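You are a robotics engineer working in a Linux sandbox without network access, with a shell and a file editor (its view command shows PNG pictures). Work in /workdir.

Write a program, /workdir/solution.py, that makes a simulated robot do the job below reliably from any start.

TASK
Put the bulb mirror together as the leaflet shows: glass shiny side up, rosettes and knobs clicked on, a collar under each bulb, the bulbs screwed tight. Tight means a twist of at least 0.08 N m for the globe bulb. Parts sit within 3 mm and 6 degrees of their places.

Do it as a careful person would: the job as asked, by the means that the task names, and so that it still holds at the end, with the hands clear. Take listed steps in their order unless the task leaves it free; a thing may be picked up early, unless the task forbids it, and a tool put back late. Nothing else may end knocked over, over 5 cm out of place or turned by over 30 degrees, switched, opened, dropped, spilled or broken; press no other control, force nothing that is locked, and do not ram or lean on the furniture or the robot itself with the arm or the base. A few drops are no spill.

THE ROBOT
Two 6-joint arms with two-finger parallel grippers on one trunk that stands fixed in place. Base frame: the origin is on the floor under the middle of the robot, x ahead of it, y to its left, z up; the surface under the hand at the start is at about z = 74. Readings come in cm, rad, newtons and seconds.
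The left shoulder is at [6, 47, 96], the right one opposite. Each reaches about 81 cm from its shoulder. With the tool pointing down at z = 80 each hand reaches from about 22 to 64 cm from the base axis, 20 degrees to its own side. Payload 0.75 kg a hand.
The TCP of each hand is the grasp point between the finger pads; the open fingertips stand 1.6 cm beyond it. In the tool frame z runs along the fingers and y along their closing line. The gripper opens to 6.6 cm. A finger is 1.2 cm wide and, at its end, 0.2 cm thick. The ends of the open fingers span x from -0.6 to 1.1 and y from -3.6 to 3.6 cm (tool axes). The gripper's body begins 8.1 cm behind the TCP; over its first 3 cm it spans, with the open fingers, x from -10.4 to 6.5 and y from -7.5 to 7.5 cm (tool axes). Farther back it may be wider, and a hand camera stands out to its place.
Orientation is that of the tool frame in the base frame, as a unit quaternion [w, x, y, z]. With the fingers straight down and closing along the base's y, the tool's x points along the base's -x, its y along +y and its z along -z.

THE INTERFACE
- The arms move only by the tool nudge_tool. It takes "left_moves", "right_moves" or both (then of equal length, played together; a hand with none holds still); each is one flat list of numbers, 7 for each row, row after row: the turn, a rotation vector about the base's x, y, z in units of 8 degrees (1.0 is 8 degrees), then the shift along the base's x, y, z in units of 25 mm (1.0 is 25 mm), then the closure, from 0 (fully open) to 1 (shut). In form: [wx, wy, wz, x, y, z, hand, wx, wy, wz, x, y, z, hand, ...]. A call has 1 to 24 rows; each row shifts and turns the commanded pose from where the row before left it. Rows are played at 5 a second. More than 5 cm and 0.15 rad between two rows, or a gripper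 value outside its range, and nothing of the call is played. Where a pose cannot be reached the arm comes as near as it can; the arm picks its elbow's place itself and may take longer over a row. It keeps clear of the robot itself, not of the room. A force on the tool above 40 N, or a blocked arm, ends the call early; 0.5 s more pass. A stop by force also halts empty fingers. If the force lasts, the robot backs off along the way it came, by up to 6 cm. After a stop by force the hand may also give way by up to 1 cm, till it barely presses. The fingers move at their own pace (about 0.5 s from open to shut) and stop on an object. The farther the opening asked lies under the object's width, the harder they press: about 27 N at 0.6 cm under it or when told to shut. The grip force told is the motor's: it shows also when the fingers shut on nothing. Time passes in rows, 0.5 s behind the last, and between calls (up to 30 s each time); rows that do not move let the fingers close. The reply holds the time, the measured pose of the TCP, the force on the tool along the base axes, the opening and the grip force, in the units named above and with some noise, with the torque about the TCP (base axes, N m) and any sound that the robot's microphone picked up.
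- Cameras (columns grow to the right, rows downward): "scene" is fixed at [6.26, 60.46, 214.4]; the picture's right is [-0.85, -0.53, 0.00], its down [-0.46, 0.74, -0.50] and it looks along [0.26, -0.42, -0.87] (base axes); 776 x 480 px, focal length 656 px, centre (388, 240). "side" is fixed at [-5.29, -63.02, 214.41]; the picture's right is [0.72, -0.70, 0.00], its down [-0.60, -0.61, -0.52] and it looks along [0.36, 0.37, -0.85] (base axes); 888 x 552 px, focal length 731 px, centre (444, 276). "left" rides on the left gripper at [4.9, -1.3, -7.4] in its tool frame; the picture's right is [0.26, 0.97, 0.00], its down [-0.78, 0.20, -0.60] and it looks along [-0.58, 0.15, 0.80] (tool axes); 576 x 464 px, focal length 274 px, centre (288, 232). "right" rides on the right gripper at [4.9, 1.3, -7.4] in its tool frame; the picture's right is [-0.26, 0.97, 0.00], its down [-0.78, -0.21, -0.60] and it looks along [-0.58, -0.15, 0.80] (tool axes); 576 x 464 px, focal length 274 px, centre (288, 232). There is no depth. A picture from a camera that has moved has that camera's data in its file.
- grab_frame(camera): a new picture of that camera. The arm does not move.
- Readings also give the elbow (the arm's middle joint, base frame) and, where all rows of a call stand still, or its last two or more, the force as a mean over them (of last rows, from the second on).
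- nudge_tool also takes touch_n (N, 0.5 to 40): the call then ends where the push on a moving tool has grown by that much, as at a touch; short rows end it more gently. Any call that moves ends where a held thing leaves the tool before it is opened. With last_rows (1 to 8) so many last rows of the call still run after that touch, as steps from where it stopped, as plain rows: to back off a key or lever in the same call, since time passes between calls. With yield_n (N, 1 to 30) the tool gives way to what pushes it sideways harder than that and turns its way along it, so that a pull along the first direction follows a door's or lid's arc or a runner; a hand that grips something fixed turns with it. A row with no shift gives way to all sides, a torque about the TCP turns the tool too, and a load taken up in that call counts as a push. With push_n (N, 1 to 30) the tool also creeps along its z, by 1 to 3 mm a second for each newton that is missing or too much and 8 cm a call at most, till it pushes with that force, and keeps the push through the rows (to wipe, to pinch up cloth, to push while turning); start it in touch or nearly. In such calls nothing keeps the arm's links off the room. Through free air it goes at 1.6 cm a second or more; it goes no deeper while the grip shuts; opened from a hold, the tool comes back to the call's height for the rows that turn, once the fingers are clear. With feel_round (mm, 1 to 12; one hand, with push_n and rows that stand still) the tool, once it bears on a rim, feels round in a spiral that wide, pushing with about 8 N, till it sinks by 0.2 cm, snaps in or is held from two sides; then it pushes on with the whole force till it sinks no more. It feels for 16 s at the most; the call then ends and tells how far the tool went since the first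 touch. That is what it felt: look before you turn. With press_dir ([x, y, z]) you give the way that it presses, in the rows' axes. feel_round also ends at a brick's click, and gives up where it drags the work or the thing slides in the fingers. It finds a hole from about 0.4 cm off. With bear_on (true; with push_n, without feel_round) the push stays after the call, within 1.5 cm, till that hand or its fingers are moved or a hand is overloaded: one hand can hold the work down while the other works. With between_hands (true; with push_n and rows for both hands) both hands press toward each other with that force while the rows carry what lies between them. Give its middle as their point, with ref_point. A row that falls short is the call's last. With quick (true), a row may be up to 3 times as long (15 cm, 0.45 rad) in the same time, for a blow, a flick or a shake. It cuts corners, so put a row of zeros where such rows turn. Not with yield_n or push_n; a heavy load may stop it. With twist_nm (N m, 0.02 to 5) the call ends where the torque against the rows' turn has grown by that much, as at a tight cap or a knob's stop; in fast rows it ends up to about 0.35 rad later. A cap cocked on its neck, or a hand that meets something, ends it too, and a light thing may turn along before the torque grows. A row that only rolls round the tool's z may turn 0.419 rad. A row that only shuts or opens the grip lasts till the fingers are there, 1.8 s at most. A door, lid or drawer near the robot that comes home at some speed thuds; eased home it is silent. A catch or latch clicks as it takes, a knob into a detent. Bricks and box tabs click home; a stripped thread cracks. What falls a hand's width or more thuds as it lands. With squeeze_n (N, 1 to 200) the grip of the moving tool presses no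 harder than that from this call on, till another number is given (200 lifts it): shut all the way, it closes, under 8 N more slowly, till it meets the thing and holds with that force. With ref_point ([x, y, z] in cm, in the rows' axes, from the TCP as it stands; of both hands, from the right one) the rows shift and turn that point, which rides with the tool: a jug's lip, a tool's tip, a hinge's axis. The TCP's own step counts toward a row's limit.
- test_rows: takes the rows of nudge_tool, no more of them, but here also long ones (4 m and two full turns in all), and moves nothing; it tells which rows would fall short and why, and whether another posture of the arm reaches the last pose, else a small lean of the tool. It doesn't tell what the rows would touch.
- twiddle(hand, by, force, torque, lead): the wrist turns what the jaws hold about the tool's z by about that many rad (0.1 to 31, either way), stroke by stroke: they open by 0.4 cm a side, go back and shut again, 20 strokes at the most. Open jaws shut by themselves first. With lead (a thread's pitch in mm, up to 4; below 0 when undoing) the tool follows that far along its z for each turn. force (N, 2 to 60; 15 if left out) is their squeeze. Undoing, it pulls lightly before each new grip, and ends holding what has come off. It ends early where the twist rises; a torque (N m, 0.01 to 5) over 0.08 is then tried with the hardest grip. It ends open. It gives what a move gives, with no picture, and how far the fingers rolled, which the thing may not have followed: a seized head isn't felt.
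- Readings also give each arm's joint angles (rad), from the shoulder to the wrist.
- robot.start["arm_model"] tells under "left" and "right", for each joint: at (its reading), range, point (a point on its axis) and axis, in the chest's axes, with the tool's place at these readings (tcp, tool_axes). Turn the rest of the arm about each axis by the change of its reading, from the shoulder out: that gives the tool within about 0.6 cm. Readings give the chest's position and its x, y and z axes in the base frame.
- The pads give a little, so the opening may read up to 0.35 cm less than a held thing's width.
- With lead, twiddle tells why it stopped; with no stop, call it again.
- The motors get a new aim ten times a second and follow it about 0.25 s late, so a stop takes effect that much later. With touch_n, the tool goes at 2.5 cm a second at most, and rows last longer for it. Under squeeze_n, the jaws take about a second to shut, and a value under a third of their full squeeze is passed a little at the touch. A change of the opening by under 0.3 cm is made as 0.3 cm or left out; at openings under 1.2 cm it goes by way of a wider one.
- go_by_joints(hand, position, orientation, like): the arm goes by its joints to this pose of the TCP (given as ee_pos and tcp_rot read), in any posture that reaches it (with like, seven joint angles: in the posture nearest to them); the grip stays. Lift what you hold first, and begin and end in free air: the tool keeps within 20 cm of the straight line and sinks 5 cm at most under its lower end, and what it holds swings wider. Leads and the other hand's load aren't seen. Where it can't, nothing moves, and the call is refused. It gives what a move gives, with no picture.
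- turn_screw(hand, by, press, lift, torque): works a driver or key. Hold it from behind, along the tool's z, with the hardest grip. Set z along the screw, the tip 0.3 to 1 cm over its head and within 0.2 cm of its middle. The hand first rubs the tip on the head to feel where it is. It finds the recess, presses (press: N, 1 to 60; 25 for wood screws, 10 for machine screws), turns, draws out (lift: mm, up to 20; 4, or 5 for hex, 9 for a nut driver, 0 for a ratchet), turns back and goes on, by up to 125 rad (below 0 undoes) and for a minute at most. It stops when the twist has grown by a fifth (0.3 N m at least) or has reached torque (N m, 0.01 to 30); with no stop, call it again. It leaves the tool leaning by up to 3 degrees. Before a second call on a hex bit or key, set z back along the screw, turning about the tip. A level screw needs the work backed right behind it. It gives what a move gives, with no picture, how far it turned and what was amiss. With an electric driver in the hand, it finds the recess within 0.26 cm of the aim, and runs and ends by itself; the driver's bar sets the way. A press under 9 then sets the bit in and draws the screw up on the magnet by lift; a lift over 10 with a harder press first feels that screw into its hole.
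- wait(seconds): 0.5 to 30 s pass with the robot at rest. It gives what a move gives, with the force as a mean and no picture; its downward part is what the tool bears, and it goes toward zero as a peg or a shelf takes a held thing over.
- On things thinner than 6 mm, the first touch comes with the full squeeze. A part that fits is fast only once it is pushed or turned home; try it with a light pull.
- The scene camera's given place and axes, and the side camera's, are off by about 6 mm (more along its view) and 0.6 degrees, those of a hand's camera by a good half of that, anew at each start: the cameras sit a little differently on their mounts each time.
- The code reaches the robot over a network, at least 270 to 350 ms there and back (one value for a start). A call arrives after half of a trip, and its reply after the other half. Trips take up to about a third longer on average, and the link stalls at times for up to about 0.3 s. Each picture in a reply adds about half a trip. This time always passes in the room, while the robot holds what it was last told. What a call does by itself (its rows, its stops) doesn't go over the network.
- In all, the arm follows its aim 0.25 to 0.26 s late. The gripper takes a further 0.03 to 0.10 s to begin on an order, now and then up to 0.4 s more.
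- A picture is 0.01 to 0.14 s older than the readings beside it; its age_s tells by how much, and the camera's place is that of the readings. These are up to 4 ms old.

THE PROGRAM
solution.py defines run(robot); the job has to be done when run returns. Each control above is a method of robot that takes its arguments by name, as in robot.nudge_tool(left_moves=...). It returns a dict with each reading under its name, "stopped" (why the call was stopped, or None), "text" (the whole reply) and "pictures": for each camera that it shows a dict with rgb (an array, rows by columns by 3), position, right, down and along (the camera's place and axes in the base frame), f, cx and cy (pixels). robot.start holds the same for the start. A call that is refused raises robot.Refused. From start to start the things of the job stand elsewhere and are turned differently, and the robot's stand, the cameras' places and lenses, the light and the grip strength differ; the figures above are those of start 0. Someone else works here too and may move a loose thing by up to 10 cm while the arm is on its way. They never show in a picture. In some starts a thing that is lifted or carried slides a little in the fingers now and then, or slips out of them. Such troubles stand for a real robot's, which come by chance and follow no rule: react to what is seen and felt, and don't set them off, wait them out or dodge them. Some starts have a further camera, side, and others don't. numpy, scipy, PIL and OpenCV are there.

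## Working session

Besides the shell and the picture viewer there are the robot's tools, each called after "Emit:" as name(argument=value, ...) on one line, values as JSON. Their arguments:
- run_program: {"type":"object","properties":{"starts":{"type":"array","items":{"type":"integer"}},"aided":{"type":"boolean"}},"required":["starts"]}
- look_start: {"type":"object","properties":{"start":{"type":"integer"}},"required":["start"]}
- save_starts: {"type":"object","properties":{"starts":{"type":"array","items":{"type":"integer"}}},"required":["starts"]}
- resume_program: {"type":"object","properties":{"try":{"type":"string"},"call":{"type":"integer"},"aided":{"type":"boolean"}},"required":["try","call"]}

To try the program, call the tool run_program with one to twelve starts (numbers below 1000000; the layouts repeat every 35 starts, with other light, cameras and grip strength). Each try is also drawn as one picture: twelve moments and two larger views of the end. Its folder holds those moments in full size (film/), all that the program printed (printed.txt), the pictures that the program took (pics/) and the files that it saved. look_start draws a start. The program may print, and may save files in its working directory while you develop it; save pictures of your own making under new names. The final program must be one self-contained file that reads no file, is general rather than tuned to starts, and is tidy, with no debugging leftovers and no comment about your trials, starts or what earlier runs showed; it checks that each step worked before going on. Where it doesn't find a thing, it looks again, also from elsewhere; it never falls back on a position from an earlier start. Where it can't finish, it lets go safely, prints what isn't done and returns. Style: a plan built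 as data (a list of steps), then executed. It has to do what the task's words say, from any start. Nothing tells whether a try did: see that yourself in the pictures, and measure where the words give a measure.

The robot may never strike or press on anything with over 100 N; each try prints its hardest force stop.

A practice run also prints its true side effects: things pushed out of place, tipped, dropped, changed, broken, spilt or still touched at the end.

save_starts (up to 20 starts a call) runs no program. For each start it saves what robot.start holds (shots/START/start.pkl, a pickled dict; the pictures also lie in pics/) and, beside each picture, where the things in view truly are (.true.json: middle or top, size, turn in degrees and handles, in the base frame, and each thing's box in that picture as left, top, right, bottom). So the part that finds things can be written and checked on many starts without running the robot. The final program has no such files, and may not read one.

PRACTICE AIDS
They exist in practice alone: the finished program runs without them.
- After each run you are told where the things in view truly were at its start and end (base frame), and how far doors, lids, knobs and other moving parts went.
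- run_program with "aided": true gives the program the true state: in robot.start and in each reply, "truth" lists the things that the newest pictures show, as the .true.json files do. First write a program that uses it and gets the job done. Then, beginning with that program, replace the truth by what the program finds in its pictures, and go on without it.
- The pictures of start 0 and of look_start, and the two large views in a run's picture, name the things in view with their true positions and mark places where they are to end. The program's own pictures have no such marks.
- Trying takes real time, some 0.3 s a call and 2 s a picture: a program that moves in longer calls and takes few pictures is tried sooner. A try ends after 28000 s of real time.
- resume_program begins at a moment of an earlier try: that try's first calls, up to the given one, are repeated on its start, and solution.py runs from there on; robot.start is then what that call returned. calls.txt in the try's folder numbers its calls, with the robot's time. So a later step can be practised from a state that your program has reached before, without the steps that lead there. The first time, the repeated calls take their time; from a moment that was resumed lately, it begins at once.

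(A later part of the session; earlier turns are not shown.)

```bash
cd /workdir/dev; cat src/g_hands.py src/j_plan.py
```

```text
# ---------------------------------------------------------------- moving about and looking

PARK = np.array([25, 55, 105])
CALIBRATION_LOOKS = [(-10, 2, 102, 0, 0, 0), (-10, 4, 92, 0, -10, 0), (-10, 10, 92, -50, 10, 0),
                     (-6, 16, 90, -70, 20, 0), (8, 12, 90, -30, 10, -90), (-12, -2, 88, -30, 15, 80)]
LEFT_LOOKS = [(-9, 32, 24, -10, 0, 0), (-9, 30, 22, -70, 0, 0), (5, 32, 32, 0, 0, 0), (5, 30, 28, -60, 0, 0),
              (-10, 38, 26, 40, 0, 0)]
RIGHT_LOOKS = [(-8, -33, 26, 0, 0, 0), (-8, -31, 24, 60, 0, 0), (6, -44, 28, -35, 0, 0), (6, -33, 28, 45, 0, 0),
               (20, -36, 28, -10, 5, 0), (20, -33, 28, 30, 10, 0), (16, -36, 26, 15, 30, 130), (10, -42, 27, 0, 20, -120)]
FRAME_LOOKS = [(-5, 6, 28, -20, 0, 0), (4, 8, 26, -70, 5, 0), (-5, -6, 28, 20, 0, 0), (4, -8, 26, 70, 5, 0)]
RIM_LOOKS = [(-17, 20, 26, -60, 0, 0), (-5, 50, 30, 20, 0, 0), (20, 32, 30, -10, 10, 0),
             (-17, -20, 26, 60, 0, 0), (-8, -52, 30, -30, 0, 0), (26, -40, 28, 0, 20, 0)]


class Hands:
    """Both arms, with what they know of the table."""

    def __init__(self, robot):
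        self.robot = robot
        self.arms = self.left, self.right = Arm(robot, "left"), Arm(robot, "right")
        self.eyes = Eyes(robot, {arm.name: arm for arm in self.arms})
        self.table = Table(self.eyes)

    def travel(self, arm, q, speed=26.0):
        if q is None:
            raise Trouble(f"the {arm.name} arm cannot get there")
        if arm.astray and arm.pose.p[2] > 84:
            arm.jump(arm.joints)
        load = arm.load.solids if arm.load else []
        arm.follow(plan_way(arm, q, self.table.ground(), load)[1:], speed)

    def park(self, arm):
        place = PARK * (1, arm.side, 1)
        if norm(arm.pose.p - place) > 5:
            self.travel(arm, arm.solve(Pose(place, tool_axes(0))))

    def go(self, arm, q):
        """Takes one arm through free air to a posture, with the other one out of the way."""
        self.park(self.left if arm is self.right else self.right)
        self.travel(arm, q)

    def look(self, arm):
        return self.eyes.look(arm, lambda view: self.table.landmarks(view, [arm.load.seen_from(view.tool)] if arm.load else []))

    def look_round(self, looks):
        """Pictures of places (u, v) of the frame's axes, each from a distance, an azimuth, a lean and a roll."""
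        views = []
        for u, v, distance, *angles in looks:
            arm = self.left if v > 0 else self.right
            q = plan_look(arm, self.table.ground(), self.eyes.frame((u, v, 75.5)), distance, *np.array(angles) * DEG)
            if q is not None:
                arm.closure = arm.closure if arm.load else 0
                self.go(arm, q)
                views.append(self.look(arm))
        return views

    def calibrate_cameras(self):
        for arm in self.arms:
            for azimuth in (0, 25, -20):
                arm.jump(arm.solve(Pose((48, 56 * arm.side, 108), tool_axes(azimuth * DEG * arm.side, 55 * DEG))))
                views = []
                for width in (3.4, OPENING):
                    arm.grip(width)
                    views.append((self.eyes.grab(arm.name), arm.width))
                if self.eyes.calibrate_mount(arm, views):
                    break

    def calibrate_arms(self):
        """Finds the frame, then learns each arm's errors from pictures of it."""
        for place in find_frame(self.eyes.grab("scene")):
            self.eyes.guess_frame(place)
            if self.look_from(self.left, *CALIBRATION_LOOKS[0]).registered:
                break
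        for arm in self.arms:
            views = [self.look_from(arm, *look) for look in CALIBRATION_LOOKS[arm is self.left:]]
            arm.jump(arm.solve(Pose(PARK * (1, arm.side, 1), tool_axes(0))))
            if sum(view.registered for view in views) < 3:
                raise Trouble(f"the {arm.name} hand does not see the frame")
        self.table.assume_floor()

    def follow_frame(self):
        """Finds the frame again, in case it has been moved."""
        self.eyes.doubt_frame(.7)
        if any(view.registered for view in self.look_round(FRAME_LOOKS[::2])):
            return
        for arm in self.arms:
            self.park(arm)
        for place in [*find_frame(self.eyes.grab("scene")), self.eyes.state[:3].copy()]:
            self.eyes.guess_frame(place)
            if sum(view.registered for view in self.look_round(FRAME_LOOKS)) > 1:
                return
        raise Trouble("the frame cannot be found")

    def look_from(self, arm, u, v, z, azimuth, lean, roll):
        """A picture with the tool at a place over the frame, or as near to it as the arm comes with ease."""
        place = self.eyes.frame((u, v * arm.side, z))
        R = tool_axes(azimuth * DEG * arm.side, lean * DEG, -roll * DEG * arm.side)
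        inward = unit((arm.shoulder - place) * (1, 1, 0))
        postures = (arm.solve(Pose(place + inward * back, R)) for back in range(40))
        arm.jump(next(q for q in postures if q is not None and q[2] > .6))
        return self.look(arm)

    def map_table(self):
        """Finds the glass and the loose parts, and maps what stays put."""
        left, right = self.look_round(LEFT_LOOKS), self.look_round(RIGHT_LOOKS)
        frame, table = self.eyes.frame, self.table
        self.spot_glass(left)
        found = self.spot(left, (ROSETTE, WHITE_KNOB, ORANGE_KNOB), 1) + self.spot(right, (COLLAR, BULB, STAND), -1)
        covers = [solid for part in found for solid in part.solids] + table.solids()
        table.floor = map_floor(left + right, frame, covers + [frame(solid) for solid in FRAME_SOLIDS])
        table.loose = [table.at_rest(part) for part in found]

    def spot_glass(self, views):
        middle = self.eyes.frame.p[:2]
        guesses = find_glass(views, middle + (-22, 10), middle + (34, 58), GLASS_RACK_Z + GLASS_THICK)
        pose, share = fit_glass(views, guesses, (.4, .4, .15, .003, .003, .03))
        self.table.loose_glass = pose if share > .5 else None
        if share > .5 and self.table.rack is None:
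            self.table.rack = Pose(pose.p * (1, 1, 0), pose.R)

    def spot(self, views, kinds, side):
        """The loose parts of these kinds in pictures of one side of the table (1 or -1), or of all of it (0)."""
        frame, mounted = self.eyes.frame, self.table.mounted()
        covers = [solid for part in mounted for solid in part.solids]
        views = [view.without(covers + [frame(solid) for solid in SOCKET_SOLIDS + sum(SEAT_SOLIDS, [])], 1) for view in views]
        low, high = frame.p[:2] + (-26, 17 if side > 0 else -62), frame.p[:2] + (35, -17 if side < 0 else 58)
        parts = [part for kind in kinds for part in find_parts(views, kind, frame, low, high)]
        loose = distinct(mounted + [part for part in parts if part.match > .5 and part.kind is not STAND])
        return [part for part in parts if part in loose or part.kind is STAND]

    def look_closer(self, part):
        """Replaces a part of which the pictures left a doubt by what two near ones show, if they show it."""
        table, (u, v, _) = self.table, self.eyes.frame.inverse()(part.centre)
        bearing = heading(part.centre - (self.left if v > 0 else self.right).shoulder) / DEG
        views = self.look_round([(u, v, 20, bearing + turn, 0, 0) for turn in (-35, 35)])
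        table.loose.remove(part)
        seen = settle_on(views, part.kind, part.centre, self.eyes.frame)
        if seen.match > .55:
            table.loose.append(table.at_rest(Part(seen.kind, seen.pose)))

    def search(self, kind):
        """Looks again for the parts of a kind, ever more widely, till all that are still needed are found."""
        table, views = self.table, []
        side = -1 if kind in (COLLAR, BULB) else 1
        near, far = (LEFT_LOOKS, RIGHT_LOOKS)[::side]
        for looks, region in ((near, side), (FRAME_LOOKS, 0), (RIM_LOOKS + far, 0)):
            views += self.look_round(looks)
            others = [part for part in table.loose if part.kind is not kind]
            found = distinct(self.spot(views, [kind], region) + [part for part in others if part.kind is not STAND])
            table.loose = others + [table.at_rest(part) for part in found if part.kind is kind]
            if len(self.sure_parts(kind)) >= len(table.missing(kind)):
                break

    def sure_parts(self, kind):
        """The loose parts of a kind, after a closer look at the doubtful ones."""
        for part in [part for part in self.table.loose if part.kind is kind and part.match < .78]:
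            self.look_closer(part)
        return distinct([part for part in self.table.loose if part.kind is kind])


# ---------------------------------------------------------------- the plan

TRIES = 8


@dataclass(eq=False)
class Step:
    """Something to do, perhaps for a slot. done(table) tells whether it still holds; without, once is enough."""
    name: str
    action: object
    done: object = None
    slot: Slot = None
    finished: bool = False

    def is_done(self, job):
        return self.done(job.table) if self.done else self.finished

    def carry_out(self, job):
        self.action(job, *[self.slot] * bool(self.slot))
        self.finished = True


def steps_for(slot):
    """A part is set in its place, and then made fast unless it is a collar."""
    name = f"the {slot.kind.name} at {slot.at}"
    steps = [Step(f"set {name}", Assembler.fit, lambda table: slot in table.placed, slot)]
    if slot.clicks:
        steps.append(Step(f"click on {name}", Assembler.press_home, lambda table: slot in table.fast, slot))
    if slot.kind is BULB:
        steps.append(Step(f"screw tight {name}", Assembler.tighten, lambda table: slot in table.fast, slot))
    return steps


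def build_plan():
    """The leaflet's steps in order; far places come first, so that the hands never reach over a bulb."""
    return [Step("calibrate the cameras", Assembler.calibrate_cameras),
            Step("find the frame", Assembler.calibrate_arms),
            Step("map the table", Assembler.map_table),
            Step("lay the glass", Assembler.lay_glass, Table.has_glass_on_frame),
            Step("seat the glass", Assembler.seat_glass, lambda table: table.glass_seated),
            *(step for slot in ROSETTE_SLOTS + COLLAR_SLOTS for step in steps_for(slot)),
            Step("check the collars", Assembler.inspect),
            *(step for slot in BULB_SLOTS + KNOB_SLOTS for step in steps_for(slot))]


def execute(job, plan):
    """Always does the first step that is not done, sorting things out after a trouble, till one fails too often."""
    failures, troubled = Counter(), False
    while step := next((step for step in plan if not step.is_done(job)), None):
        if max(failures.values(), default=0) >= TRIES:
            break
        try:
            if troubled:
                job.recover(step.slot)
            step.carry_out(job)
            troubled = False
        except (Trouble, job.robot.Refused) as trouble:
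            print(f"{step.name}: {trouble}")
            failures[step] += 1
            troubled = True


def run(robot):
    job, plan = Assembler(robot), build_plan()
    execute(job, plan)
    with suppress(Trouble, robot.Refused):
        job.stand_clear()
    left = [step.name for step in plan if not step.is_done(job)]
    print("Not done: " + "; ".join(left) if left else "The mirror is put together.")
```

```bash
cd /workdir/dev; cat src/e_table.py src/d_eyes.py
```

```text
# ---------------------------------------------------------------- the table and what is on it

CELL = .25
XS, YS = np.arange(10, 100, CELL), np.arange(-85, 85, CELL)
GRID = np.stack([*np.meshgrid(XS, YS, indexing="ij"), np.zeros((len(XS), len(YS)))], -1)
GAPS = np.array([0, .25, .5, .75, 1.0, 1.5, 2.25], np.float32)
TRUNK_X, BIN_Z, LEAFLET_Z = 16.5, 83.0, 103.0
GLASS_BOX = box(*[(-GLASS_HALF, GLASS_HALF)] * 2, (-GLASS_THICK / 2, GLASS_THICK / 2))
GLASS_HOME = Pose((GLASS_U, 0, SEAT_Z + GLASS_THICK / 2))
FRAME_SOLIDS = [box(*[(-half, half) for half in PLATE_HALF], (TABLE_Z, PLATE_Z)), *SOCKET_SOLIDS, *sum(SEAT_SOLIDS, []),
                *(ring(.35, 79.6, at) for at in PINS), *(ring(.35, 78.3, at) for at in SHAFTS)]


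def cells(points):
    return (points[..., :2] - (XS[0], YS[0])) / CELL


def stamp(heights, solid):
    """Raises a map of heights to the top of a convex solid."""
    at = cells(solid)[:, ::-1]
    low, high = np.maximum(np.floor(at.min(0)), 0).astype(int), np.maximum(at.max(0) + 2, 0).astype(int)
    patch = heights[low[1]:high[1], low[0]:high[0]]
    if patch.size:
        canvas, levels = np.zeros(patch.shape, np.float32), np.round(solid[:, 2] / .2)
        for layer in np.unique(levels):
            hull = cv2.convexHull((at[levels >= layer] - low).astype(np.float32))
            cv2.fillConvexPoly(canvas, (hull * 8).round().astype(np.int32), float(solid[levels == layer, 2].max()), shift=3)
        np.maximum(patch, canvas, out=patch)


class Ground:
    """A map of heights that tells how much room there is round points."""

    def __init__(self, floor, solids):
        self.heights = floor.copy()
        for solid in solids:
            stamp(self.heights, solid)
        self.layers = np.stack([cv2.dilate(self.heights, disc(gap / CELL)) for gap in GAPS], -1)

    def around(self, points):
        """The greatest height within each of the gaps of these points."""
        at = np.clip(cells(points).round().astype(int), 0, np.array(self.heights.shape) - 1)
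        return self.layers[at[..., 0], at[..., 1]]

    def room(self, points, weight=1.0):
        """The gap to the nearest thing, with gaps below the points multiplied by weight."""
        return np.minimum(GAPS, (points[..., 2:] - self.around(points)) * weight).max(-1)


def votes(views, shade, limit, z, blur):
    """For each cell, the share of the pictures in which it has a shade, and the number that show it."""
    total, weight = np.zeros((2, len(XS), len(YS)), np.float32)
    for view in views:
        top, seen = view.from_above(view.shades[shade], z, XS, YS)
        total, weight = total + (top > limit) * seen, weight + seen
    total, weight = (cv2.GaussianBlur(image, (0, 0), blur / CELL) for image in (total, weight))
    return total / (weight + .02), weight


def find_mat(grey):
    """The corners of a mat, from a map that is 1 where the table is covered and -1 where it is bare."""
    reach, best = np.arange(-20, 20.1, CELL), (-np.inf, None)
    grid = np.stack(np.meshgrid(reach, reach, indexing="ij"), -1)
    for turn in np.arange(-20, 20.5) * DEG:
        pattern = ramp((abs(grid @ rot_z(turn)[:2, :2]) - MAT_HALF).max(-1), CELL / 2, -CELL / 2)
        scores = cv2.matchTemplate(grey.astype(np.float32), pattern.astype(np.float32), cv2.TM_CCORR)
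        i, j = np.unravel_index(scores.argmax(), scores.shape)
        best = max(best, (scores[i, j], Pose((XS[i] - reach[0], YS[j] - reach[0], 0), rot_z(turn))), key=lambda entry: entry[0])
    return best[1](box(*[(-half, half) for half in MAT_HALF], (MAT_Z,)))


def map_floor(views, frame, covers):
    """The heights of what stays put: the table, the mats, the bins, the leaflet and the robot's trunk."""
    views = [view.without(covers) for view in views]
    floor = np.full(GRID.shape[:2], TABLE_Z, np.float32)
    u, v = np.moveaxis(frame.inverse()(GRID)[..., :2], -1, 0)
    share, count = votes(views, "wood", 80, MAT_Z, .2)
    grey = (1 - 2 * share) * np.minimum(count, 1) * (abs(u) < 22)
    for side in (1, -1):
        stamp(floor, find_mat(np.where((side * v > PLATE_HALF[1]) & (side * v < 50), grey, -.2)))
    share, count = votes(views, "wood", 80, TABLE_Z + 1, .2)
    taken = (share < .25) & (count > 1.5) & (floor < MAT_Z - .1) & (u < 34) & (abs(v) < 64) \
        & ((u > 17.5) | (abs(v) > 45) & (u > -6))
    count, labels = cv2.connectedComponents(cv2.morphologyEx(taken.astype(np.uint8), cv2.MORPH_OPEN, disc(3)))
    for patch in (labels == label for label in range(1, count)):
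        inside = cv2.dilate(patch.astype(np.uint8), disc(2))
        if patch.sum() * CELL ** 2 < 40:
            continue
        if abs(v[patch]).min() < 10:
            behind = u - np.polyval(np.polyfit(*front_edge(u[patch], v[patch]), 1), v)
            top = np.maximum.accumulate(inside, 0) * np.clip(TABLE_Z + 4 * (behind + 1), TABLE_Z, LEAFLET_Z)
        else:
            outward = slice(None, None, 1 if v[patch].mean() > 0 else -1)
            top = np.maximum.accumulate(inside[:, outward], 1)[:, outward] * BIN_Z
        floor = np.maximum(floor, top).astype(np.float32)
    floor[XS < TRUNK_X] = 110
    return floor


def front_edge(u, v):
    """Places across a patch, and where it begins at each."""
    strips = np.linspace(-11, 11, 9)
    return strips, [u[abs(v - strip) < 2].min(initial=40) for strip in strips]


class Table:
    """What is known of the things: those lying about in the base frame, those on the mirror by their slots.

    placed gives the height of the part in each slot; fast holds the slots whose parts have clicked or are tight.
    """

    def __init__(self, eyes):
        self.eyes = eyes
        self.floor = None
        self.loose = []
        self.placed = {}
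        self.fast = set()
        self.loose_glass = self.rack = None
        self.glass_seated = False

    @property
    def glass(self):
        return self.eyes.frame @ GLASS_HOME if self.glass_seated else self.loose_glass

    def glass_solids(self):
        return [] if self.glass is None else [self.glass(GLASS_BOX)]

    def has_glass_on_frame(self):
        return self.glass is not None and norm(self.glass.p - self.eyes.frame(GLASS_HOME.p)) < 6

    def missing(self, kind):
        return [slot for slot in ALL_SLOTS if slot.kind is kind and slot not in self.placed]

    def make_fast(self, slot):
        self.placed[slot] = TIGHT_Z if slot.kind is BULB else slot.home
        self.fast.add(slot)

    def mounted(self):
        """The parts on the mirror."""
        return [Part(slot.kind, Pose(self.eyes.frame((*slot.at, z)))) for slot, z in self.placed.items()]

    def solids(self, without=None):
        """Everything but the frame itself, less a part and whatever is at its place."""
        parts = [part for part in self.loose + self.mounted()
                 if without is None or part.kind is not without.kind or norm(part.centre - without.centre) > 1.5]
        return [solid for part in parts for solid in part.solids] + self.glass_solids()

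    def at_rest(self, part):
        """A part that is seen nearly upright, set square onto what it stands on."""
        if angle_between(part.axis, UP) > 7 * DEG:
            return part
        heights = self.floor.copy()
        for solid in [self.eyes.frame(FRAME_SOLIDS[0])] + self.glass_solids():
            stamp(heights, solid)
        at = np.clip(cells(part.pose(ring(.3, 0, count=8))).round().astype(int), 0, np.array(heights.shape) - 1)
        floor = heights[at[:, 0], at[:, 1]].max()
        return Part(part.kind, Pose((*part.centre[:2], floor if abs(floor - part.pose.p[2]) < .7 else part.pose.p[2])), part.match)

    def assume_floor(self):
        """Until the table has been mapped, takes everything on it to be as high as it could be."""
        u, v = np.moveaxis(self.eyes.frame.inverse()(GRID)[..., :2], -1, 0)
        tall = (GRID[..., 0] < TRUNK_X) | (u > 19) & (abs(v) < 24)
        self.floor = np.where(tall, LEAFLET_Z, BIN_Z).astype(np.float32)

    def landmarks(self, view, held):
        """The frame's white and golden marks, each with the picture less what covers them."""
        frame, mounted = self.eyes.frame, dict(zip(self.placed, self.mounted()))
        white, holes, tops = sum(SEAT_SOLIDS, []), [], []
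        for socket, hole, collar, bulb in zip(SOCKET_SOLIDS, SOCKET_HOLES, COLLAR_SLOTS, BULB_SLOTS):
            if bulb in self.fast:
                white = white + Part(BULB, Pose((*bulb.at, TIGHT_Z))).solids[:2]
            elif bulb not in self.placed:
                white = white + [ring(SOCKET_R, SOCKET_Z, bulb.at) if collar in self.placed else socket]
                holes.append(hole)
                tops.append(frame(ring(SOCKET_R, SOCKET_Z, bulb.at)))

        def solids_in(slots):
            return [solid for slot in slots if slot in mounted for solid in mounted[slot].solids]

        unsure = solids_in(slot for slot in mounted if slot.kind is not COLLAR and slot not in self.fast)
        view = view.without([solid for part in self.loose + held for solid in part.solids] + self.glass_solids() + unsure, 4)
        whites = view.without(solids_in(ROSETTE_SLOTS + KNOB_SLOTS), 4)
        whites.hidden |= view.mask(solids_in(COLLAR_SLOTS), 3) & ~view.mask(tops, 2)
        faces = [lathe(ROSETTE_PROFILE[1:]) + (*slot.at, slot.home) for slot in ROSETTE_SLOTS if slot in self.fast] \
            + [COLLAR.rim + (*slot.at, slot.home) for slot in COLLAR_SLOTS if slot in self.placed]
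        return [Marks(whites, "white", white, holes), Marks(view.without(solids_in(BULB_SLOTS), 4), "brass", faces, play=.07)]

    def ground(self, without=None):
        rails = [] if self.rack is None else [self.rack(rail) for rail in RACK_RAILS]
        return Ground(self.floor, [self.eyes.frame(solid) for solid in FRAME_SOLIDS] + rails + self.solids(without))

# ---------------------------------------------------------------- calibration

FRAME_SPREAD = np.array([2.0, 2.0, 2 * DEG])
ARM_SPREAD = np.array([*np.array([1, 1, 1, 3, 2, 3]) * DEG, *np.array([.06, .12, .4]) * DEG,
                       .3, .3, .3, *[.4 * DEG] * 3, .35, .35, .5, *[.4 * DEG] * 3])
PICTURE_SPREAD = np.diag(np.array([.025, .025, .025, .001, .001, .001]) ** 2)


class Eyes:
    """Takes pictures and keeps a Kalman estimate of the frame's place and of both arms' errors."""

    def __init__(self, robot, arms):
        self.robot, self.arms = robot, arms
        self.state = np.zeros(45)
        self.spread = np.diag(np.concatenate([FRAME_SPREAD, ARM_SPREAD, ARM_SPREAD]) ** 2)
        self.slots = {"left": slice(3, 24), "right": slice(24, 45)}
        self.mounts = {name: arm.reading.inverse() @ View(robot.start["pictures"][name]).told
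                       for name, arm in arms.items()}

    @property
    def frame(self):
        return self.frame_at(self.state)

    @staticmethod
    def frame_at(state):
        return Pose((state[0], state[1], 0), rot_z(state[2]))

    def mount(self, name, state=None):
        return self.mounts[name].moved((self.state if state is None else state)[self.slots[name]][15:])

    def guess_frame(self, place):
        """Forgets where the frame was, and takes it to be at about this x, y and turn."""
        self.state[:3], self.spread[:3], self.spread[:, :3] = place, 0, 0
        self.spread[:3, :3] = np.diag(FRAME_SPREAD ** 2)

    def doubt_frame(self, shift):
        self.spread[:3, :3] += np.diag([shift, shift, shift / 15]) ** 2

    def rates(self, predict, indices):
        pose = predict(self.state)
        rates = np.zeros((6, len(self.state)))
        for i in indices:
            state = self.state.copy()
            state[i] += 1e-4
            rates[:, i] = pose.step_to(predict(state)) / 1e-4
        return rates

    def update(self, predict, indices, seen, noise):
        """Takes in that predict(state) was seen at a pose, with this covariance."""
        before = self.state
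        for _ in range(2):
            rates = self.rates(predict, indices)
            gain = self.spread @ rates.T @ np.linalg.inv(rates @ self.spread @ rates.T + noise)
            self.state = before + gain @ (predict(self.state).step_to(seen) + rates @ (self.state - before))
        self.spread = self.spread - gain @ rates @ self.spread
        self.spread = (self.spread + self.spread.T) / 2
        for name, arm in self.arms.items():
            arm.errors = self.state[self.slots[name]]

    def measured(self, fit, start, spread):
        """The pose and covariance that the edges alone give, with the prior taken out again."""
        information = fit.information + np.linalg.inv(spread) * 1e-3
        noise = np.linalg.inv(information)
        return start.moved(fit.step + noise @ np.linalg.solve(spread, fit.step) * .999), noise

    def calibrate_mount(self, arm, views):
        """Finds how the camera sits on the hand from the fingers' edges; views are (view, opening) pairs."""
        indices = range(self.slots[arm.name].start + 15, self.slots[arm.name].stop)
        start, spread = self.mount(arm.name), self.spread[np.ix_(indices, indices)]
        edges = joined([camera_edges(view, view.colour.max(2), start, partial(finger_outline, view, width)) for view, width in views])
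        fits = [fit_pose(edges, spread, (14, 10, 6, 4, 3, 2, 2), np.array([x, y, 0, 0, 0, 0]), 15)
                for x in (0, -.45, .45) for y in (0, -.45, .45)]
        fit = max(fits, key=lambda f: f.share)
        if fit.share > .6:
            seen, noise = self.measured(fit, start, spread)
            self.update(lambda state: self.mount(arm.name, state), indices, seen,
                        noise + np.diag([.03, .02, .04, .002, .002, .002]) ** 2)
        return fit.share > .6

    def grab(self, camera):
        return View(self.robot.grab_frame(camera=camera)["pictures"][camera])

    def look(self, arm, landmarks=None):
        """A picture of a hand's camera, posed in the true world, and corrected by the marks that landmarks(view) gives."""
        view = self.grab(arm.name)
        name, slot, q = arm.name, self.slots[arm.name], arm.joints.copy()
        drift = arm.forward(q).inverse() @ view.told @ self.mounts[name].inverse()

        def predict(state):
            return self.frame_at(state).inverse() @ arm.true_pose(q, state[slot]) @ drift @ self.mount(name, state)

        def place(camera):
            view.pose = self.frame @ camera
            view.tool = view.pose @ self.mount(name).inverse()

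        place(predict(self.state))
        view.hide([view.tool(solid) for solid in finger_solids(arm.width)])
        camera = landmarks and self.register(landmarks(view), predict, [0, 1, 2, *range(slot.start, slot.stop)])
        if camera:
            place(camera)
        view.registered = bool(camera)
        return view

    def register(self, marks, predict, indices):
        """Fits a picture to the frame's marks and learns from it; gives the camera's pose in the frame's axes, or None."""
        start, rates = predict(self.state), self.rates(predict, indices)
        spread = rates @ self.spread @ rates.T + PICTURE_SPREAD
        edges = joined([partial(some.edges, start) for some in marks])
        slopes = edges(np.zeros(6), 2)[0]
        if len(slopes) < 40:
            return None
        doubt = np.sqrt(np.einsum("ij,jk,ik->i", slopes, spread, slopes)).mean()
        step, pitch = slide_marks(marks, start, spread)
        fits = [fit_pose(edges, spread, (2 * pitch, pitch + 2, 4, 3, 2, 2), step)]
        if doubt > 6 and (step := catch_frame(marks[0].view, start, spread, np.clip(4 * doubt, 15, 70))) is not None:
            fits.append(fit_pose(edges, spread, (6, 4, 3, 2, 2), step))
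        fit = max(fits, key=lambda fit: fit.share * fit.count)
        if fit.share < .6 or fit.count < 28 + 3 * doubt:
            return None
        seen, noise = self.measured(fit, start, spread)
        self.update(predict, indices, seen, noise + PICTURE_SPREAD)
        return start.moved(fit.step)
```

```bash
cd /workdir/dev; cat src/f_routes.py; cat e1.py; cat h0.py
```

```text
# ---------------------------------------------------------------- grips and routes

SPINS = np.arange(-180, 180, 10) * DEG
DOWNWARD = tool_axes(*np.meshgrid(SPINS, np.arange(0, 41, 5) * DEG)).reshape(-1, 3, 3)
TIP = np.array([.35, 0, 1.6])
GLOBE_PAD = np.array([.22, 0, .15])
FINGER_SECTIONS = np.array([(1.6, -.14, .83, .2), (-2.5, -1.6, 1.7, 2.0), (-4, -2.2, 3.0, 3.0), (-7.3, -2.6, 3.2, 3.3)])[::-1]
HAND_BODY = np.vstack([box((-2.2, 2.2), np.linspace(-7.5, 7.5, 9), (-7.3, -10)),
                       box((4.3, 6.6), (-2.4, 0, 2.4), (-6.6, -8.7, -11)),
                       box(np.linspace(-11.5, -3, 5), (-2.3, 2.3), (-9.5, -14)),
                       box((-3.2, 3.2), (-3.2, 3.2), (-12, -15, -18, -21, -24))])
HOP_COST, HARD_ROUTE = 3.0, 9.5


def finger_points(width):
    """Points over both fingers in the tool's frame."""
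    points = []
    for z in (1.6, .8, 0, -1.2, -2.5, -4, -5.6, -7.3):
        back, front, thick = (np.interp(z, FINGER_SECTIONS[:, 0], column) for column in FINGER_SECTIONS.T[1:])
        points.append(box((back, (back + front) / 2, front), width / 2 + np.array([0, thick]), (z,)))
    points = np.vstack(points)
    return np.vstack([points, points * (1, -1, 1)])


def crowding(poses, ground, width):
    """How near the hand comes to things at each of these poses; infinite where it would press on them."""
    fingers = finger_points(width)
    gaps = ground.room(poses(fingers), np.where(fingers[:, 2:] > .5, 4, 1.5)).min(-1) / .75
    body = ground.room(poses(HAND_BODY)).min(-1) / 2
    return np.where((body > .3) & (gaps > -1.2), 6 * ramp(gaps, 1, -1.2) ** 2 * 2.2 ** 2 + 5 * ramp(body, 1, .3) ** 2, np.inf)


def efforts(arm, poses, ground, width):
    """What it costs an arm to work at each of these poses, coming from above."""
    costs = np.full(poses.p.shape[:-1], np.inf)
    possible = (poses.R[..., 2, 2] < .15) & (np.linalg.norm(poses.p - arm.shoulder, axis=-1) < arm.upper + arm.fore + arm.hand)
    costs[possible] = np.maximum(arm.strain(poses[possible]), arm.strain(poses[possible].shifted(UP * 4.5)))
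    possible = np.isfinite(costs)
    costs[possible] += crowding(poses[possible], ground, width)
    return costs


def spun(grips):
    """Each pose of the tool in a part's frame, at all spins about the part's axis."""
    return Pose(np.zeros((len(SPINS), 3)), rot_z(SPINS)) @ Pose(grips.p[..., None, :], grips.R[..., None, :, :])


@dataclass(eq=False)
class Grip:
    """The tool's pose in a part's frame, the width that it holds, the opening that it comes with,
    and what it costs for merely moving the part and for setting it into its slot."""
    pose: Pose
    width: float
    opening: float
    moving: float
    setting: float


def side_grip(kind, lean, spare):
    """A grip on a part's upright side, leaning about the closing line."""
    tip = kind.tip_z + .5 * abs(np.sin(lean))
    depth = max(0, kind.grip_z - tip) / np.cos(lean)
    pose = pose_with(TIP - (0, 0, depth), UP * max(tip, kind.grip_z), tool_axes(0, lean))
    cost = (lean / (45 * DEG)) ** 2
    return Grip(pose, 2 * kind.radius, 2 * kind.radius + spare, cost + 2.4 - 2 * spare, 2 * cost + 2.4 - 2 * spare)


def globe_grip(lean, twist=0.0, tight=False):
    """A grip on a bulb's globe; twist tips the closing line. A tight one needs less room and less reach."""
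    pose = pose_with(GLOBE_PAD + (.08, 0, .6) if tight else GLOBE_PAD, BULB.middle, rot_x(twist) @ tool_axes(0, lean))
    cost = (twist / (20 * DEG)) ** 2 + (lean / (120 * DEG)) ** 2 + 1.5 * tight
    unseen, flat = ramp(lean, 32 * DEG, 8 * DEG), ramp(abs(lean), 52 * DEG, 76 * DEG)
    return Grip(pose, 2 * GLOBE_R, 2 * GLOBE_R + (.7 if tight else 1.2), cost, 2 * cost + 5 * unseen + 5 * flat)


def thread_grip(lean):
    """A grip on the thread of a lying bulb, good only for moving it."""
    return Grip(pose_with(TIP - (0, 0, .3), UP * 1.45, tool_axes(0, lean)), 1.24, 2.6, 3.5, np.inf)


@cache
def skew_grips():
    """Fingertip grips on the globe of a lying bulb whose neck is in the way, good only for moving it."""
    return [Grip(pose_with((.35, -.5 * np.sin(twist), 1.05), BULB.middle, rot_x(twist) @ tool_axes(0, lean * DEG)),
                 2 * GLOBE_R, OPENING, 2.5 + (twist / (40 * DEG)) ** 2, np.inf)
            for twist in np.arange(-75, 76, 10) * DEG for lean in range(-120, 121, 8)]


@cache
def grips_of(kind):
    if kind is not BULB:
        return [side_grip(kind, lean * DEG, spare) for spare in (1.2, .7) for lean in range(-35, 51, 5)]
    return [globe_grip(lean * DEG, twist * DEG, tight) for tight in (False, True)
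            for lean in range(-120, 121, 8) for twist in (0, 10, -10, 20, -20)] \
        + [thread_grip(side * lean * DEG) for side in (1, -1) for lean in range(72, 125, 6)]


@dataclass(eq=False)
class Site:
    """Where a part lies or may be put, and the slot, if it is one."""
    pose: Pose
    slot: Slot = None


@dataclass
class Hop:
    arm: Arm
    part: Part
    grip: Grip
    spin: float
    site: Site
    goal: Slot
    cost: float


def stopovers(table, ground, kind):
    """Free places where a part can be left for the other hand, or for another grip."""
    frame = table.eyes.frame
    if kind is not BULB:
        spots = frame([(-11.8, v, PLATE_Z) for v in np.arange(-15, 15.1, 2.5)])
        rims = ground.around(spots[:, None] + np.vstack([ring(r, 0) for r in (0, 1, kind.radius)]))[..., 3]
        return [Site(Pose(spot)) for spot, rim in zip(spots, rims) if rim.max() < PLATE_Z + .1]
    sites = [Site(slot.pose(frame), slot) for slot in BULB_SLOTS if slot not in table.placed]
    uneven = (abs(ground.heights - MAT_Z) > .1) | (abs(frame.inverse()(GRID)[..., 1] + 31) > 12)
    room = cv2.distanceTransform((~uneven).astype(np.uint8), cv2.DIST_L2, 5) * CELL
    middle = GRID[np.unravel_index(room.argmax(), room.shape)]
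    for azimuth in np.arange(0, 360, 30) * DEG:
        axis = level(azimuth) * np.sin(LYING_TILT) + UP * np.cos(LYING_TILT)
        sites.append(Site(part_at(BULB, middle + level(azimuth) * 1.2 + UP * (MAT_Z + GLOBE_R), axis).pose))
    return sites


def plan_hop(table, arms, parts, slot, grips):
    """The first hop of the easiest route that brings one of these parts to a slot, or None if there is no route."""
    kind, ground = slot.kind, table.ground()
    moving, setting = [grip.moving for grip in grips], [grip.setting for grip in grips]
    groups = [(opening, spun(stacked([grip.pose for grip in group])))
              for opening, group in itertools.groupby(grips, key=lambda grip: grip.opening)]

    def costs_at(site, ground):
        return [np.vstack([efforts(arm, site.pose @ poses, ground, opening) for opening, poses in groups]) for arm in arms]

    goal = Site(slot.pose(table.eyes.frame), slot)
    sites = [goal] + [site for site in stopovers(table, ground, kind) if site.slot is not slot]
    taking = np.array([costs_at(site, ground) for site in sites]).min(-1)
    leaving = taking + np.array([moving if site.slot is None else setting for site in sites])[:, None]
    between = (taking[:, None] + leaving[None]).min((2, 3)) + HOP_COST
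    to_go = np.where(np.arange(len(sites)) == 0, 0, np.inf)
    for _ in range(2):
        to_go = np.minimum(to_go, (between + to_go).min(1))
    hops = []
    for part in parts:
        picking = np.array(costs_at(Site(part.pose), table.ground(without=part)))
        totals = picking.min(-1) + leaving + to_go[:, None, None]
        totals[[site is not goal and norm(site.pose.p - part.pose.p) < 1 and site.pose.R[:, 2] @ part.axis > .92
                for site in sites]] = np.inf
        site, arm, grip = np.unravel_index(totals.argmin(), totals.shape)
        hops.append(Hop(arms[arm], part, grips[grip], SPINS[picking[arm, grip].argmin()], sites[site], slot, totals.min()))
    return min((hop for hop in hops if np.isfinite(hop.cost)), key=lambda hop: hop.cost, default=None)


def plan_strokes(table, arms, slot):
    """The arm, the grip and the range of spins with which a bulb is best screwed in."""
    bulb = Part(BULB, slot.pose(table.eyes.frame))
    ground, best = table.ground(without=bulb), (np.inf, None)
    grips = [globe_grip(lean * DEG) for lean in range(15, 71, 5)]
    poses = spun(stacked([grip.pose for grip in grips]))
    for arm in arms:
        costs = np.maximum(*(efforts(arm, bulb.pose.shifted(UP * down) @ poses, ground, grips[0].opening)
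                             for down in (0, TIGHT_Z - slot.home)))
        for steps in range(3, 11):
            worst = np.max([np.roll(costs, -k, 1) for k in range(steps + 1)], axis=0) + 30 / steps
            grip, first = np.unravel_index(worst.argmin(), worst.shape)
            if worst.min() < best[0]:
                best = (worst.min(), (arm, grips[grip], SPINS[first] + np.arange(steps + 1) * (SPINS[1] - SPINS[0])))
    return best[1]


def plan_way(arm, goal, ground, load=()):
    """Joint angles along the lowest way to a posture that keeps the hand, and points that it carries, clear."""
    points = np.vstack([finger_points(arm.width), HAND_BODY, *load])

    def rising(q, height):
        pose = arm.true_pose(q)
        ends = [pose.shifted(UP * min(height, 3)), pose.shifted(UP * height - pose.R[:, 2] * max(height - 3, 0) / 2)]
        first = arm.line(pose, ends[0], q)
        second = first and arm.line(*ends, first[-1])
        return second and [q] + first + second

    heights = (0, 3, 6, 9, 13, 18)
    rises = [{height: rising(q, height) for height in heights} for q in (arm.joints, goal)]
    best = (-np.inf, None)
    for up, down in sorted(itertools.product(heights, heights), key=lambda pair: sum(pair) + max(pair) / 4):
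        if rises[0][up] and rises[1][down]:
            path = rises[0][up][:-1] + blend(rises[0][up][-1], rises[1][down][-1]) + rises[1][down][-2::-1]
            poses = stacked([arm.true_pose(q) for q in path])
            room = ground.room(poses(points)).min(1)
            wanted = np.min([room[end] + .35 * np.linalg.norm(poses.p - poses.p[end], axis=1) - .55 for end in (0, -1)], axis=0)
            spare = (room - np.minimum(wanted, 2.2)).min()
            if spare >= 0:
                return path
            best = max(best, (spare, path), key=lambda entry: entry[0])
    if best[0] < -1.2:
        raise Trouble(f"the {arm.name} arm finds no clear way")
    return best[1]


def plan_look(arm, ground, target, distance, azimuth, lean=0.0, roll=0.0):
    """A posture from which the hand's camera sees a point, turned about as asked."""
    azimuths, leans = np.meshgrid(azimuth + np.arange(-40, 41, 10) * DEG, lean + np.arange(-20, 51, 5) * DEG)
    R = tool_axes(azimuths, leans, roll)
    sight = np.array([4.9, -1.3 * arm.side, -7.4]) + distance * unit((-.42, .13 * arm.side, .9))
    poses = Pose(target - R @ sight, R)
    costs = efforts(arm, poses, ground, OPENING) + ((azimuths - azimuth) / .4) ** 2 + ((leans - lean) / .3) ** 2
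    costs[ground.room(poses(finger_points(OPENING))).min(-1) < 2] = np.inf
    return arm.solve(poses[np.unravel_index(costs.argmin(), costs.shape)]) if np.isfinite(costs.min()) else None
def experiment(job):
    arm=next(a for a in job.arms if a.load); grip=grips_of(arm.load.kind)[0]; kind=arm.load.kind
    slot=min((s for s in ALL_SLOTS if s.kind is kind),key=lambda s:norm(s.pose(job.eyes.frame).p-arm.pose(arm.load.pose.p))); top=slot.top
    arm.grip(0,200); job.check_load(arm,grip); R=arm.pose.R; f0=job.eyes.state[:3].copy()
    def over(h): return pose_with(arm.load.pose.p,slot.pose(job.eyes.frame).p*(1,1,0)+UP*(top+h),swing(R@arm.load.axis,UP)@R)
    rng=np.random.default_rng(1)
    for trial in range(16):
        arm.move(over(1.0),speed=4); job.check_load(arm,grip); point=arm.load.pose.p; place=slot.pose(job.eyes.frame).p*(1,1,0); arm.heard=''
        az=heading(place-arm.shoulder); s=''; true=place.copy(); err=level(trial*2.4)*(0,.1,.2,.1)[trial%4]; place=place+err
        def show(t): return ' %s%s'%(t,str(np.round(rot_z(az).T@(arm.pose(point)-true-UP*top)*10).astype(int)).replace('  ',' ').replace('[ ','['))
        entered=lambda: arm.pose(point)[2]<top-.33
        arm.move(over(.4).shifted(err),speed=3); arm.aim(point,place+UP*(top+.4),within=.17); s+=show('m')
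        for offset in SEEKING:
            arm.slide(point,place+offset,.45+max(arm.pose(point)[2]-top,0)); s+=show('')
            for _ in range(2):
                if not entered() and norm((arm.pose(point)-place)[:2])<.15+norm(offset): arm.lean_on(point,-UP*3); s+=show('L')
            if entered(): break
        _print('%.0f'%(norm(err)*10),s,'lean %.0f z %.1f'%(lean_in(arm.load),arm.load.centre[2]),arm.heard)
        if arm.heard: break
        arm.relax(); arm.move(arm.pose.shifted(UP*1.2),speed=3,loaded=True)
    _print('frame',job.eyes.state[:3]-f0)
# development harness: logging, checkpoints
import os, traceback, json, glob
START=int(os.getcwd().split('start')[-1].split('_')[0]) if 'start' in os.getcwd() else -1
CFG=json.load(open('/workdir/dev/cfg.json'))
KINDS={k.name:k for k in (BULB,COLLAR,ROSETTE,WHITE_KNOB,ORANGE_KNOB,STAND)}
pp=lambda P: None if P is None else (P.p,P.R)
up=lambda t: None if t is None else Pose(*t)
def state_of(job):
    T=job.table
    return dict(state=job.eyes.state.copy(),spread=job.eyes.spread.copy(),floor=None if T.floor is None else T.floor.astype(np.float32),loose=[(p.kind.name,pp(p.pose),p.match) for p in T.loose],
      placed={ALL_SLOTS.index(s):z for s,z in T.placed.items()},fast=[ALL_SLOTS.index(s) for s in T.fast],glass=pp(T.loose_glass),seated=T.glass_seated,rack=pp(T.rack),arms=[(a.command,a.bias,a.closure,a.astray,a.joints,a.width,a.load and (a.load.kind.name,pp(a.load.pose))) for a in job.arms])
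def restore(job,S):
    T=job.table; job.eyes.state=S['state']; job.eyes.spread=S['spread']; T.floor=S['floor']; T.loose=[Part(KINDS[n],up(p),m) for n,p,m in S['loose']]
    T.placed={ALL_SLOTS[i]:z for i,z in S['placed'].items()}; T.fast={ALL_SLOTS[i] for i in S.get('fast',[])}; T.loose_glass=up(S['glass']); T.rack=up(S['rack']); T.glass_seated=S.get('seated',bool(S['placed']))
    for a,(c,b,cl,ast,q,w,l) in zip(job.arms,S['arms']):
        a.command,a.bias,a.closure,a.astray,a.joints,a.width=c,b,cl,ast,q,w; a.errors=job.eyes.state[job.eyes.slots[a.name]]; a.load=l and Part(KINDS[l[0]],up(l[1]))
DF=open('detail.txt','w') if START>=0 else sys.stdout
def P(*a,**k): _print(*a,**k,file=DF); DF.flush()
_print=print
def print(*a,**k):
    P('>>>',*a,**k); _print('@%d'%G['rb'].n,*[str(x)[:150] for x in a],**k); sys.stdout.flush()
class Rec:
    def __init__(s,robot,start=None,n=0):
        s.r=robot; s.Refused=robot.Refused; s.start=start or robot.start; s.n=n; s.t=0; s.f=open('log.pkl','wb'); s.truth=None
        pickle.dump({k:({c:dict(p) for c,p in v.items()} if k=='pictures' else v) for k,v in s.start.items()},open('start.pkl','wb'))
    def __getattr__(s,n):
        def f(**k):
            r=getattr(s.r,n)(**k); s.n+=1; s.t=r.get('t',s.t); s.truth=r.get('truth',s.truth); s.last=r
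            if 'left_moves' in k: G['F']=G.get('F',[])[-12:]+[r['left_ft_force']]
            pickle.dump((s.n,n,k,{a:b for a,b in r.items() if a!='pictures'}),s.f); s.f.flush()
            if r.get('heard','snap')!='snap' or 'out of reach' in r['text']: print('!!',r.get('heard',''),[l[58:130] for l in r['text'].split('\n') if 'out of reach' in l] or '')
            return r
        return f
def hook(cls,name,after=None,before=None):
    old=getattr(cls,name) if cls else globals()[name]
    def new(*a,**k):
        if before: before(*a,**k)
        r=old(*a,**k)
        if after: after(r,*a,**k)
        return r
    setattr(cls,name,new) if cls else globals().__setitem__(name,new)
G={}
def lean_in(held): return np.arctan2(-held.axis[0],-held.axis[2])/DEG
def near_truth(part):
    T=[t for t in (G['rb'].truth or []) if part.kind.name in t['name'] and 'frame' not in t['name'] and (part.kind is not BULB or 'globe' in t['name'])]
    c=part.pose((0,0,part.kind.height/2)); F=[t for t in (G['rb'].truth or []) if 'frame' in t['name']]
    if not T or not F: return ''
    c=c-[*(G['job'].eyes.frame.p[:2]-F[0]['centre'][:2]),0]; t=min(T,key=lambda t:norm(t['centre']-c))
    return ' truth%s t%d'%(np.round((c-t['centre'])*10).astype(int),t['tilt']) if norm(c-t['centre'])<3 else ''
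def saw(v,eyes,arm,*a):
    j=G['job']; S=state_of(j); S['floor']=None; S['spread']=S['spread'].astype(np.float32)
    pickle.dump(dict(n=G['rb'].n,tag=G.get('tag'),arm=arm.name,jpg=cv2.imencode('.png',v.rgb)[1],f=v.f,centre=v.centre,pose=pp(v.pose),tool=pp(v.tool),reg=v.registered,S=S,truth=G['rb'].truth),G['vf']); G['vf'].flush()
    G['regs']=G.get('regs','')+'-+'[v.registered]
def desc(p): return '%s%s m%.2f'%(np.round(p.centre,1),'' if p.axis[2]>.999 else ' t%.0f a%.0f'%(angle_between(p.axis,UP)/DEG,heading(p.axis)/DEG),p.match)
def install():
    hook(Eyes,'look',saw)
    hook(None,'plan_hop',lambda h,*a: P('  hop',h and '%s %s lean %.0f tw %.0f open %.1f -> %s cost %.1f'%(h.arm.name,desc(h.part),np.arctan2(-h.grip.pose.R[2,0],-h.grip.pose.R[2,2])/DEG,np.arcsin(h.grip.pose.R[2,1])/DEG,h.grip.opening,'goal' if h.site.slot is h.goal else np.round(h.site.pose.p,1),h.cost),'@%d'%G['rb'].n))
    hook(None,'plan_strokes',lambda h,*a: P('  strokes',h and (h[0].name,round(np.arctan2(-h[1].pose.R[2,0],-h[1].pose.R[2,2])/DEG),h[2][[0,-1]]/DEG)))
    hook(None,'plan_glass',lambda h,*a: P('  glassplan',h))
    hook(None,'fit_glass',lambda r,*a: P('  glass',(G['job'].eyes.frame.inverse()@r[0]).p,turn_of((G['job'].eyes.frame.inverse()@r[0]).R)/DEG,'%.2f'%r[1],[(t['centre'],t['yaw'],t['tilt']) for t in (G['rb'].truth or []) if 'glass' in t['name'] or 'frame' in t['name']] or ''))
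    hook(Fitter,'find_again',lambda r,j,v,p: P('   again',np.round((r.centre-p.centre)*10,1),'%.0f'%(angle_between(r.axis,p.axis)/DEG),near_truth(r)))
    hook(None,'fit_load',lambda r,v,l,g: P('   load %.2f'%r.match,r.centre,'lean %.0f y %.0f'%(lean_in(r),np.arcsin(r.axis[1])/DEG),'reg' if v.registered else '',near_truth(r.seen_from(v.tool))))
    def at_slot(tag):
        def f(r,a,*x,**k):
            if G.get('in'): P(' %s%s'%(tag,np.round(((G['job'].eyes.frame.inverse()@a.pose)(a.load.pose.p)-(*G['in'].at,G['in'].home))*10).astype(int)),(str(G['rb'].last['stopped'])[29:60] if tag=='F' else ''),end='')
        return f
    hook(Arm,'creep',at_slot('c')); hook(Arm,'feel',at_slot('F')); hook(Arm,'lean_on',at_slot('L')); hook(Arm,'slide',at_slot('s')); hook(Fitter,'sits_in',lambda r,*a: r or print('sits_in no'))
    def inned(r,j,a,slot,**k):
        G['in']=None; P(' F',G['rb'].last[a.name+'_ft_force'][2],a.heard)
        if not r: print('set_in',slot.kind.name,r,a.heard)
    hook(Fitter,'press_home',lambda r,j,s: P('  pressed',s.kind.name,[round(x[2]) for x in G['F'][-12:]]))
    hook(Fitter,'set_in',inned,lambda j,a,slot,**k: (G.update({'in':slot}),P('   in',end='')))
    hook(Hands,'map_table',lambda r,j: P('  found',{k:[round(p.match,2) for p in j.table.loose if p.kind.name==k] for k in KINDS}))
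    hook(Hands,'search',lambda r,j,k: P('  search',k.name,[desc(p) for p in j.table.loose if p.kind is k]))
    hook(Hands,'look_closer',lambda r,j,p: P('  closer',p.kind.name,desc(p),'->',desc(j.table.loose[-1]) if j.table.loose and j.table.loose[-1].kind is p.kind and norm(j.table.loose[-1].centre-p.centre)<3 else None))
    def fitted(r,views,guess,*a,**k):
        if sys._getframe(2).f_code.co_name=='find_again': P('   m%.2f'%r.match,end='')
        if sys._getframe(2).f_code.co_name=='offset_in': P('   at %s m%.2f'%(guess.kind.name,r.match),np.round((r.centre-guess.centre)*10,1),''.join('-+'[v.registered] for v in views))
    hook(None,'fit_part',fitted)
    def gripped(r,a,w,sq=None):
        if G.get('tag','').startswith('screw') and w>1: P(' %.2f'%G.get('tw',0),end='')
    hook(Arm,'grip',gripped,lambda a,*x: G.update(tw=a.twist))
class Stop(Exception): pass
def run(robot):
    global TRIES
    C={**CFG.get('*',{}),**CFG.get(str(START),{})}; first=0; TRIES=C.get('tries',TRIES); plan=build_plan(); index={id(s):i for i,s in enumerate(plan)}
    if 'at' in C:
        d='/workdir/runs/'+C['at'][0]; n=C['at'][1]; f=open(d+'/looks.pkl','rb')
        while (L:=pickle.load(f))['n']!=n: pass
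        S=L['S']; S['spread']=S['spread'].astype(float); S['floor']=pickle.load(open(sorted(glob.glob(d+'/cp*.pkl'),key=os.path.getmtime)[-1],'rb'))[1]['floor']
        rb=Rec(robot,pickle.load(open(d+'/start.pkl','rb')),n); job=Assembler(rb); restore(job,S)
        G.update(rb=rb,job=job,vf=open('looks.pkl','wb')); install(); return experiment(job)
    if 'resume' in C:
        d='/workdir/runs/'+C['resume'][0]; first=C['resume'][1]; n,S=pickle.load(open(f'{d}/cp{first}.pkl','rb')); rb=Rec(robot,pickle.load(open(d+'/start.pkl','rb')),n)
        job=Assembler(rb); restore(job,S)
    else: rb=Rec(robot); job=Assembler(rb)
    G.update(rb=rb,job=job,vf=open('looks.pkl','wb')); install()
    plan=[s for i,s in enumerate(plan) if i not in C.get('skip',[]) and i<=C.get('last',99) and (i>=first or s.done and s.is_done(job))]
    def before(step,job):
        i=index[id(step)]; P('  regs',G.get('regs'),'cpu %.0f'%(time.process_time()-G.get('t0',0))); G.update({'tag':step.name,'in':None,'regs':'','t0':time.process_time()})
        if not os.path.exists(f'cp{i}.pkl'): pickle.dump((rb.n,state_of(job)),open(f'cp{i}.pkl','wb'))
        P(f'#{i} call {rb.n} t {rb.t:.0f} {step.name}')
    hook(Step,'carry_out',None,before)
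    try:
        execute(job,plan); pickle.dump((rb.n,state_of(job)),open('cp%d.pkl'%(C.get('last',98)+1),'wb')); P('#end call',rb.n)
        with suppress(Trouble,robot.Refused): job.stand_clear()
    except Exception: _print(traceback.format_exc()[-900:])
    print('left',[index[id(s)] for s in plan if not s.is_done(job)],'cpu %.0f'%time.process_time())
```

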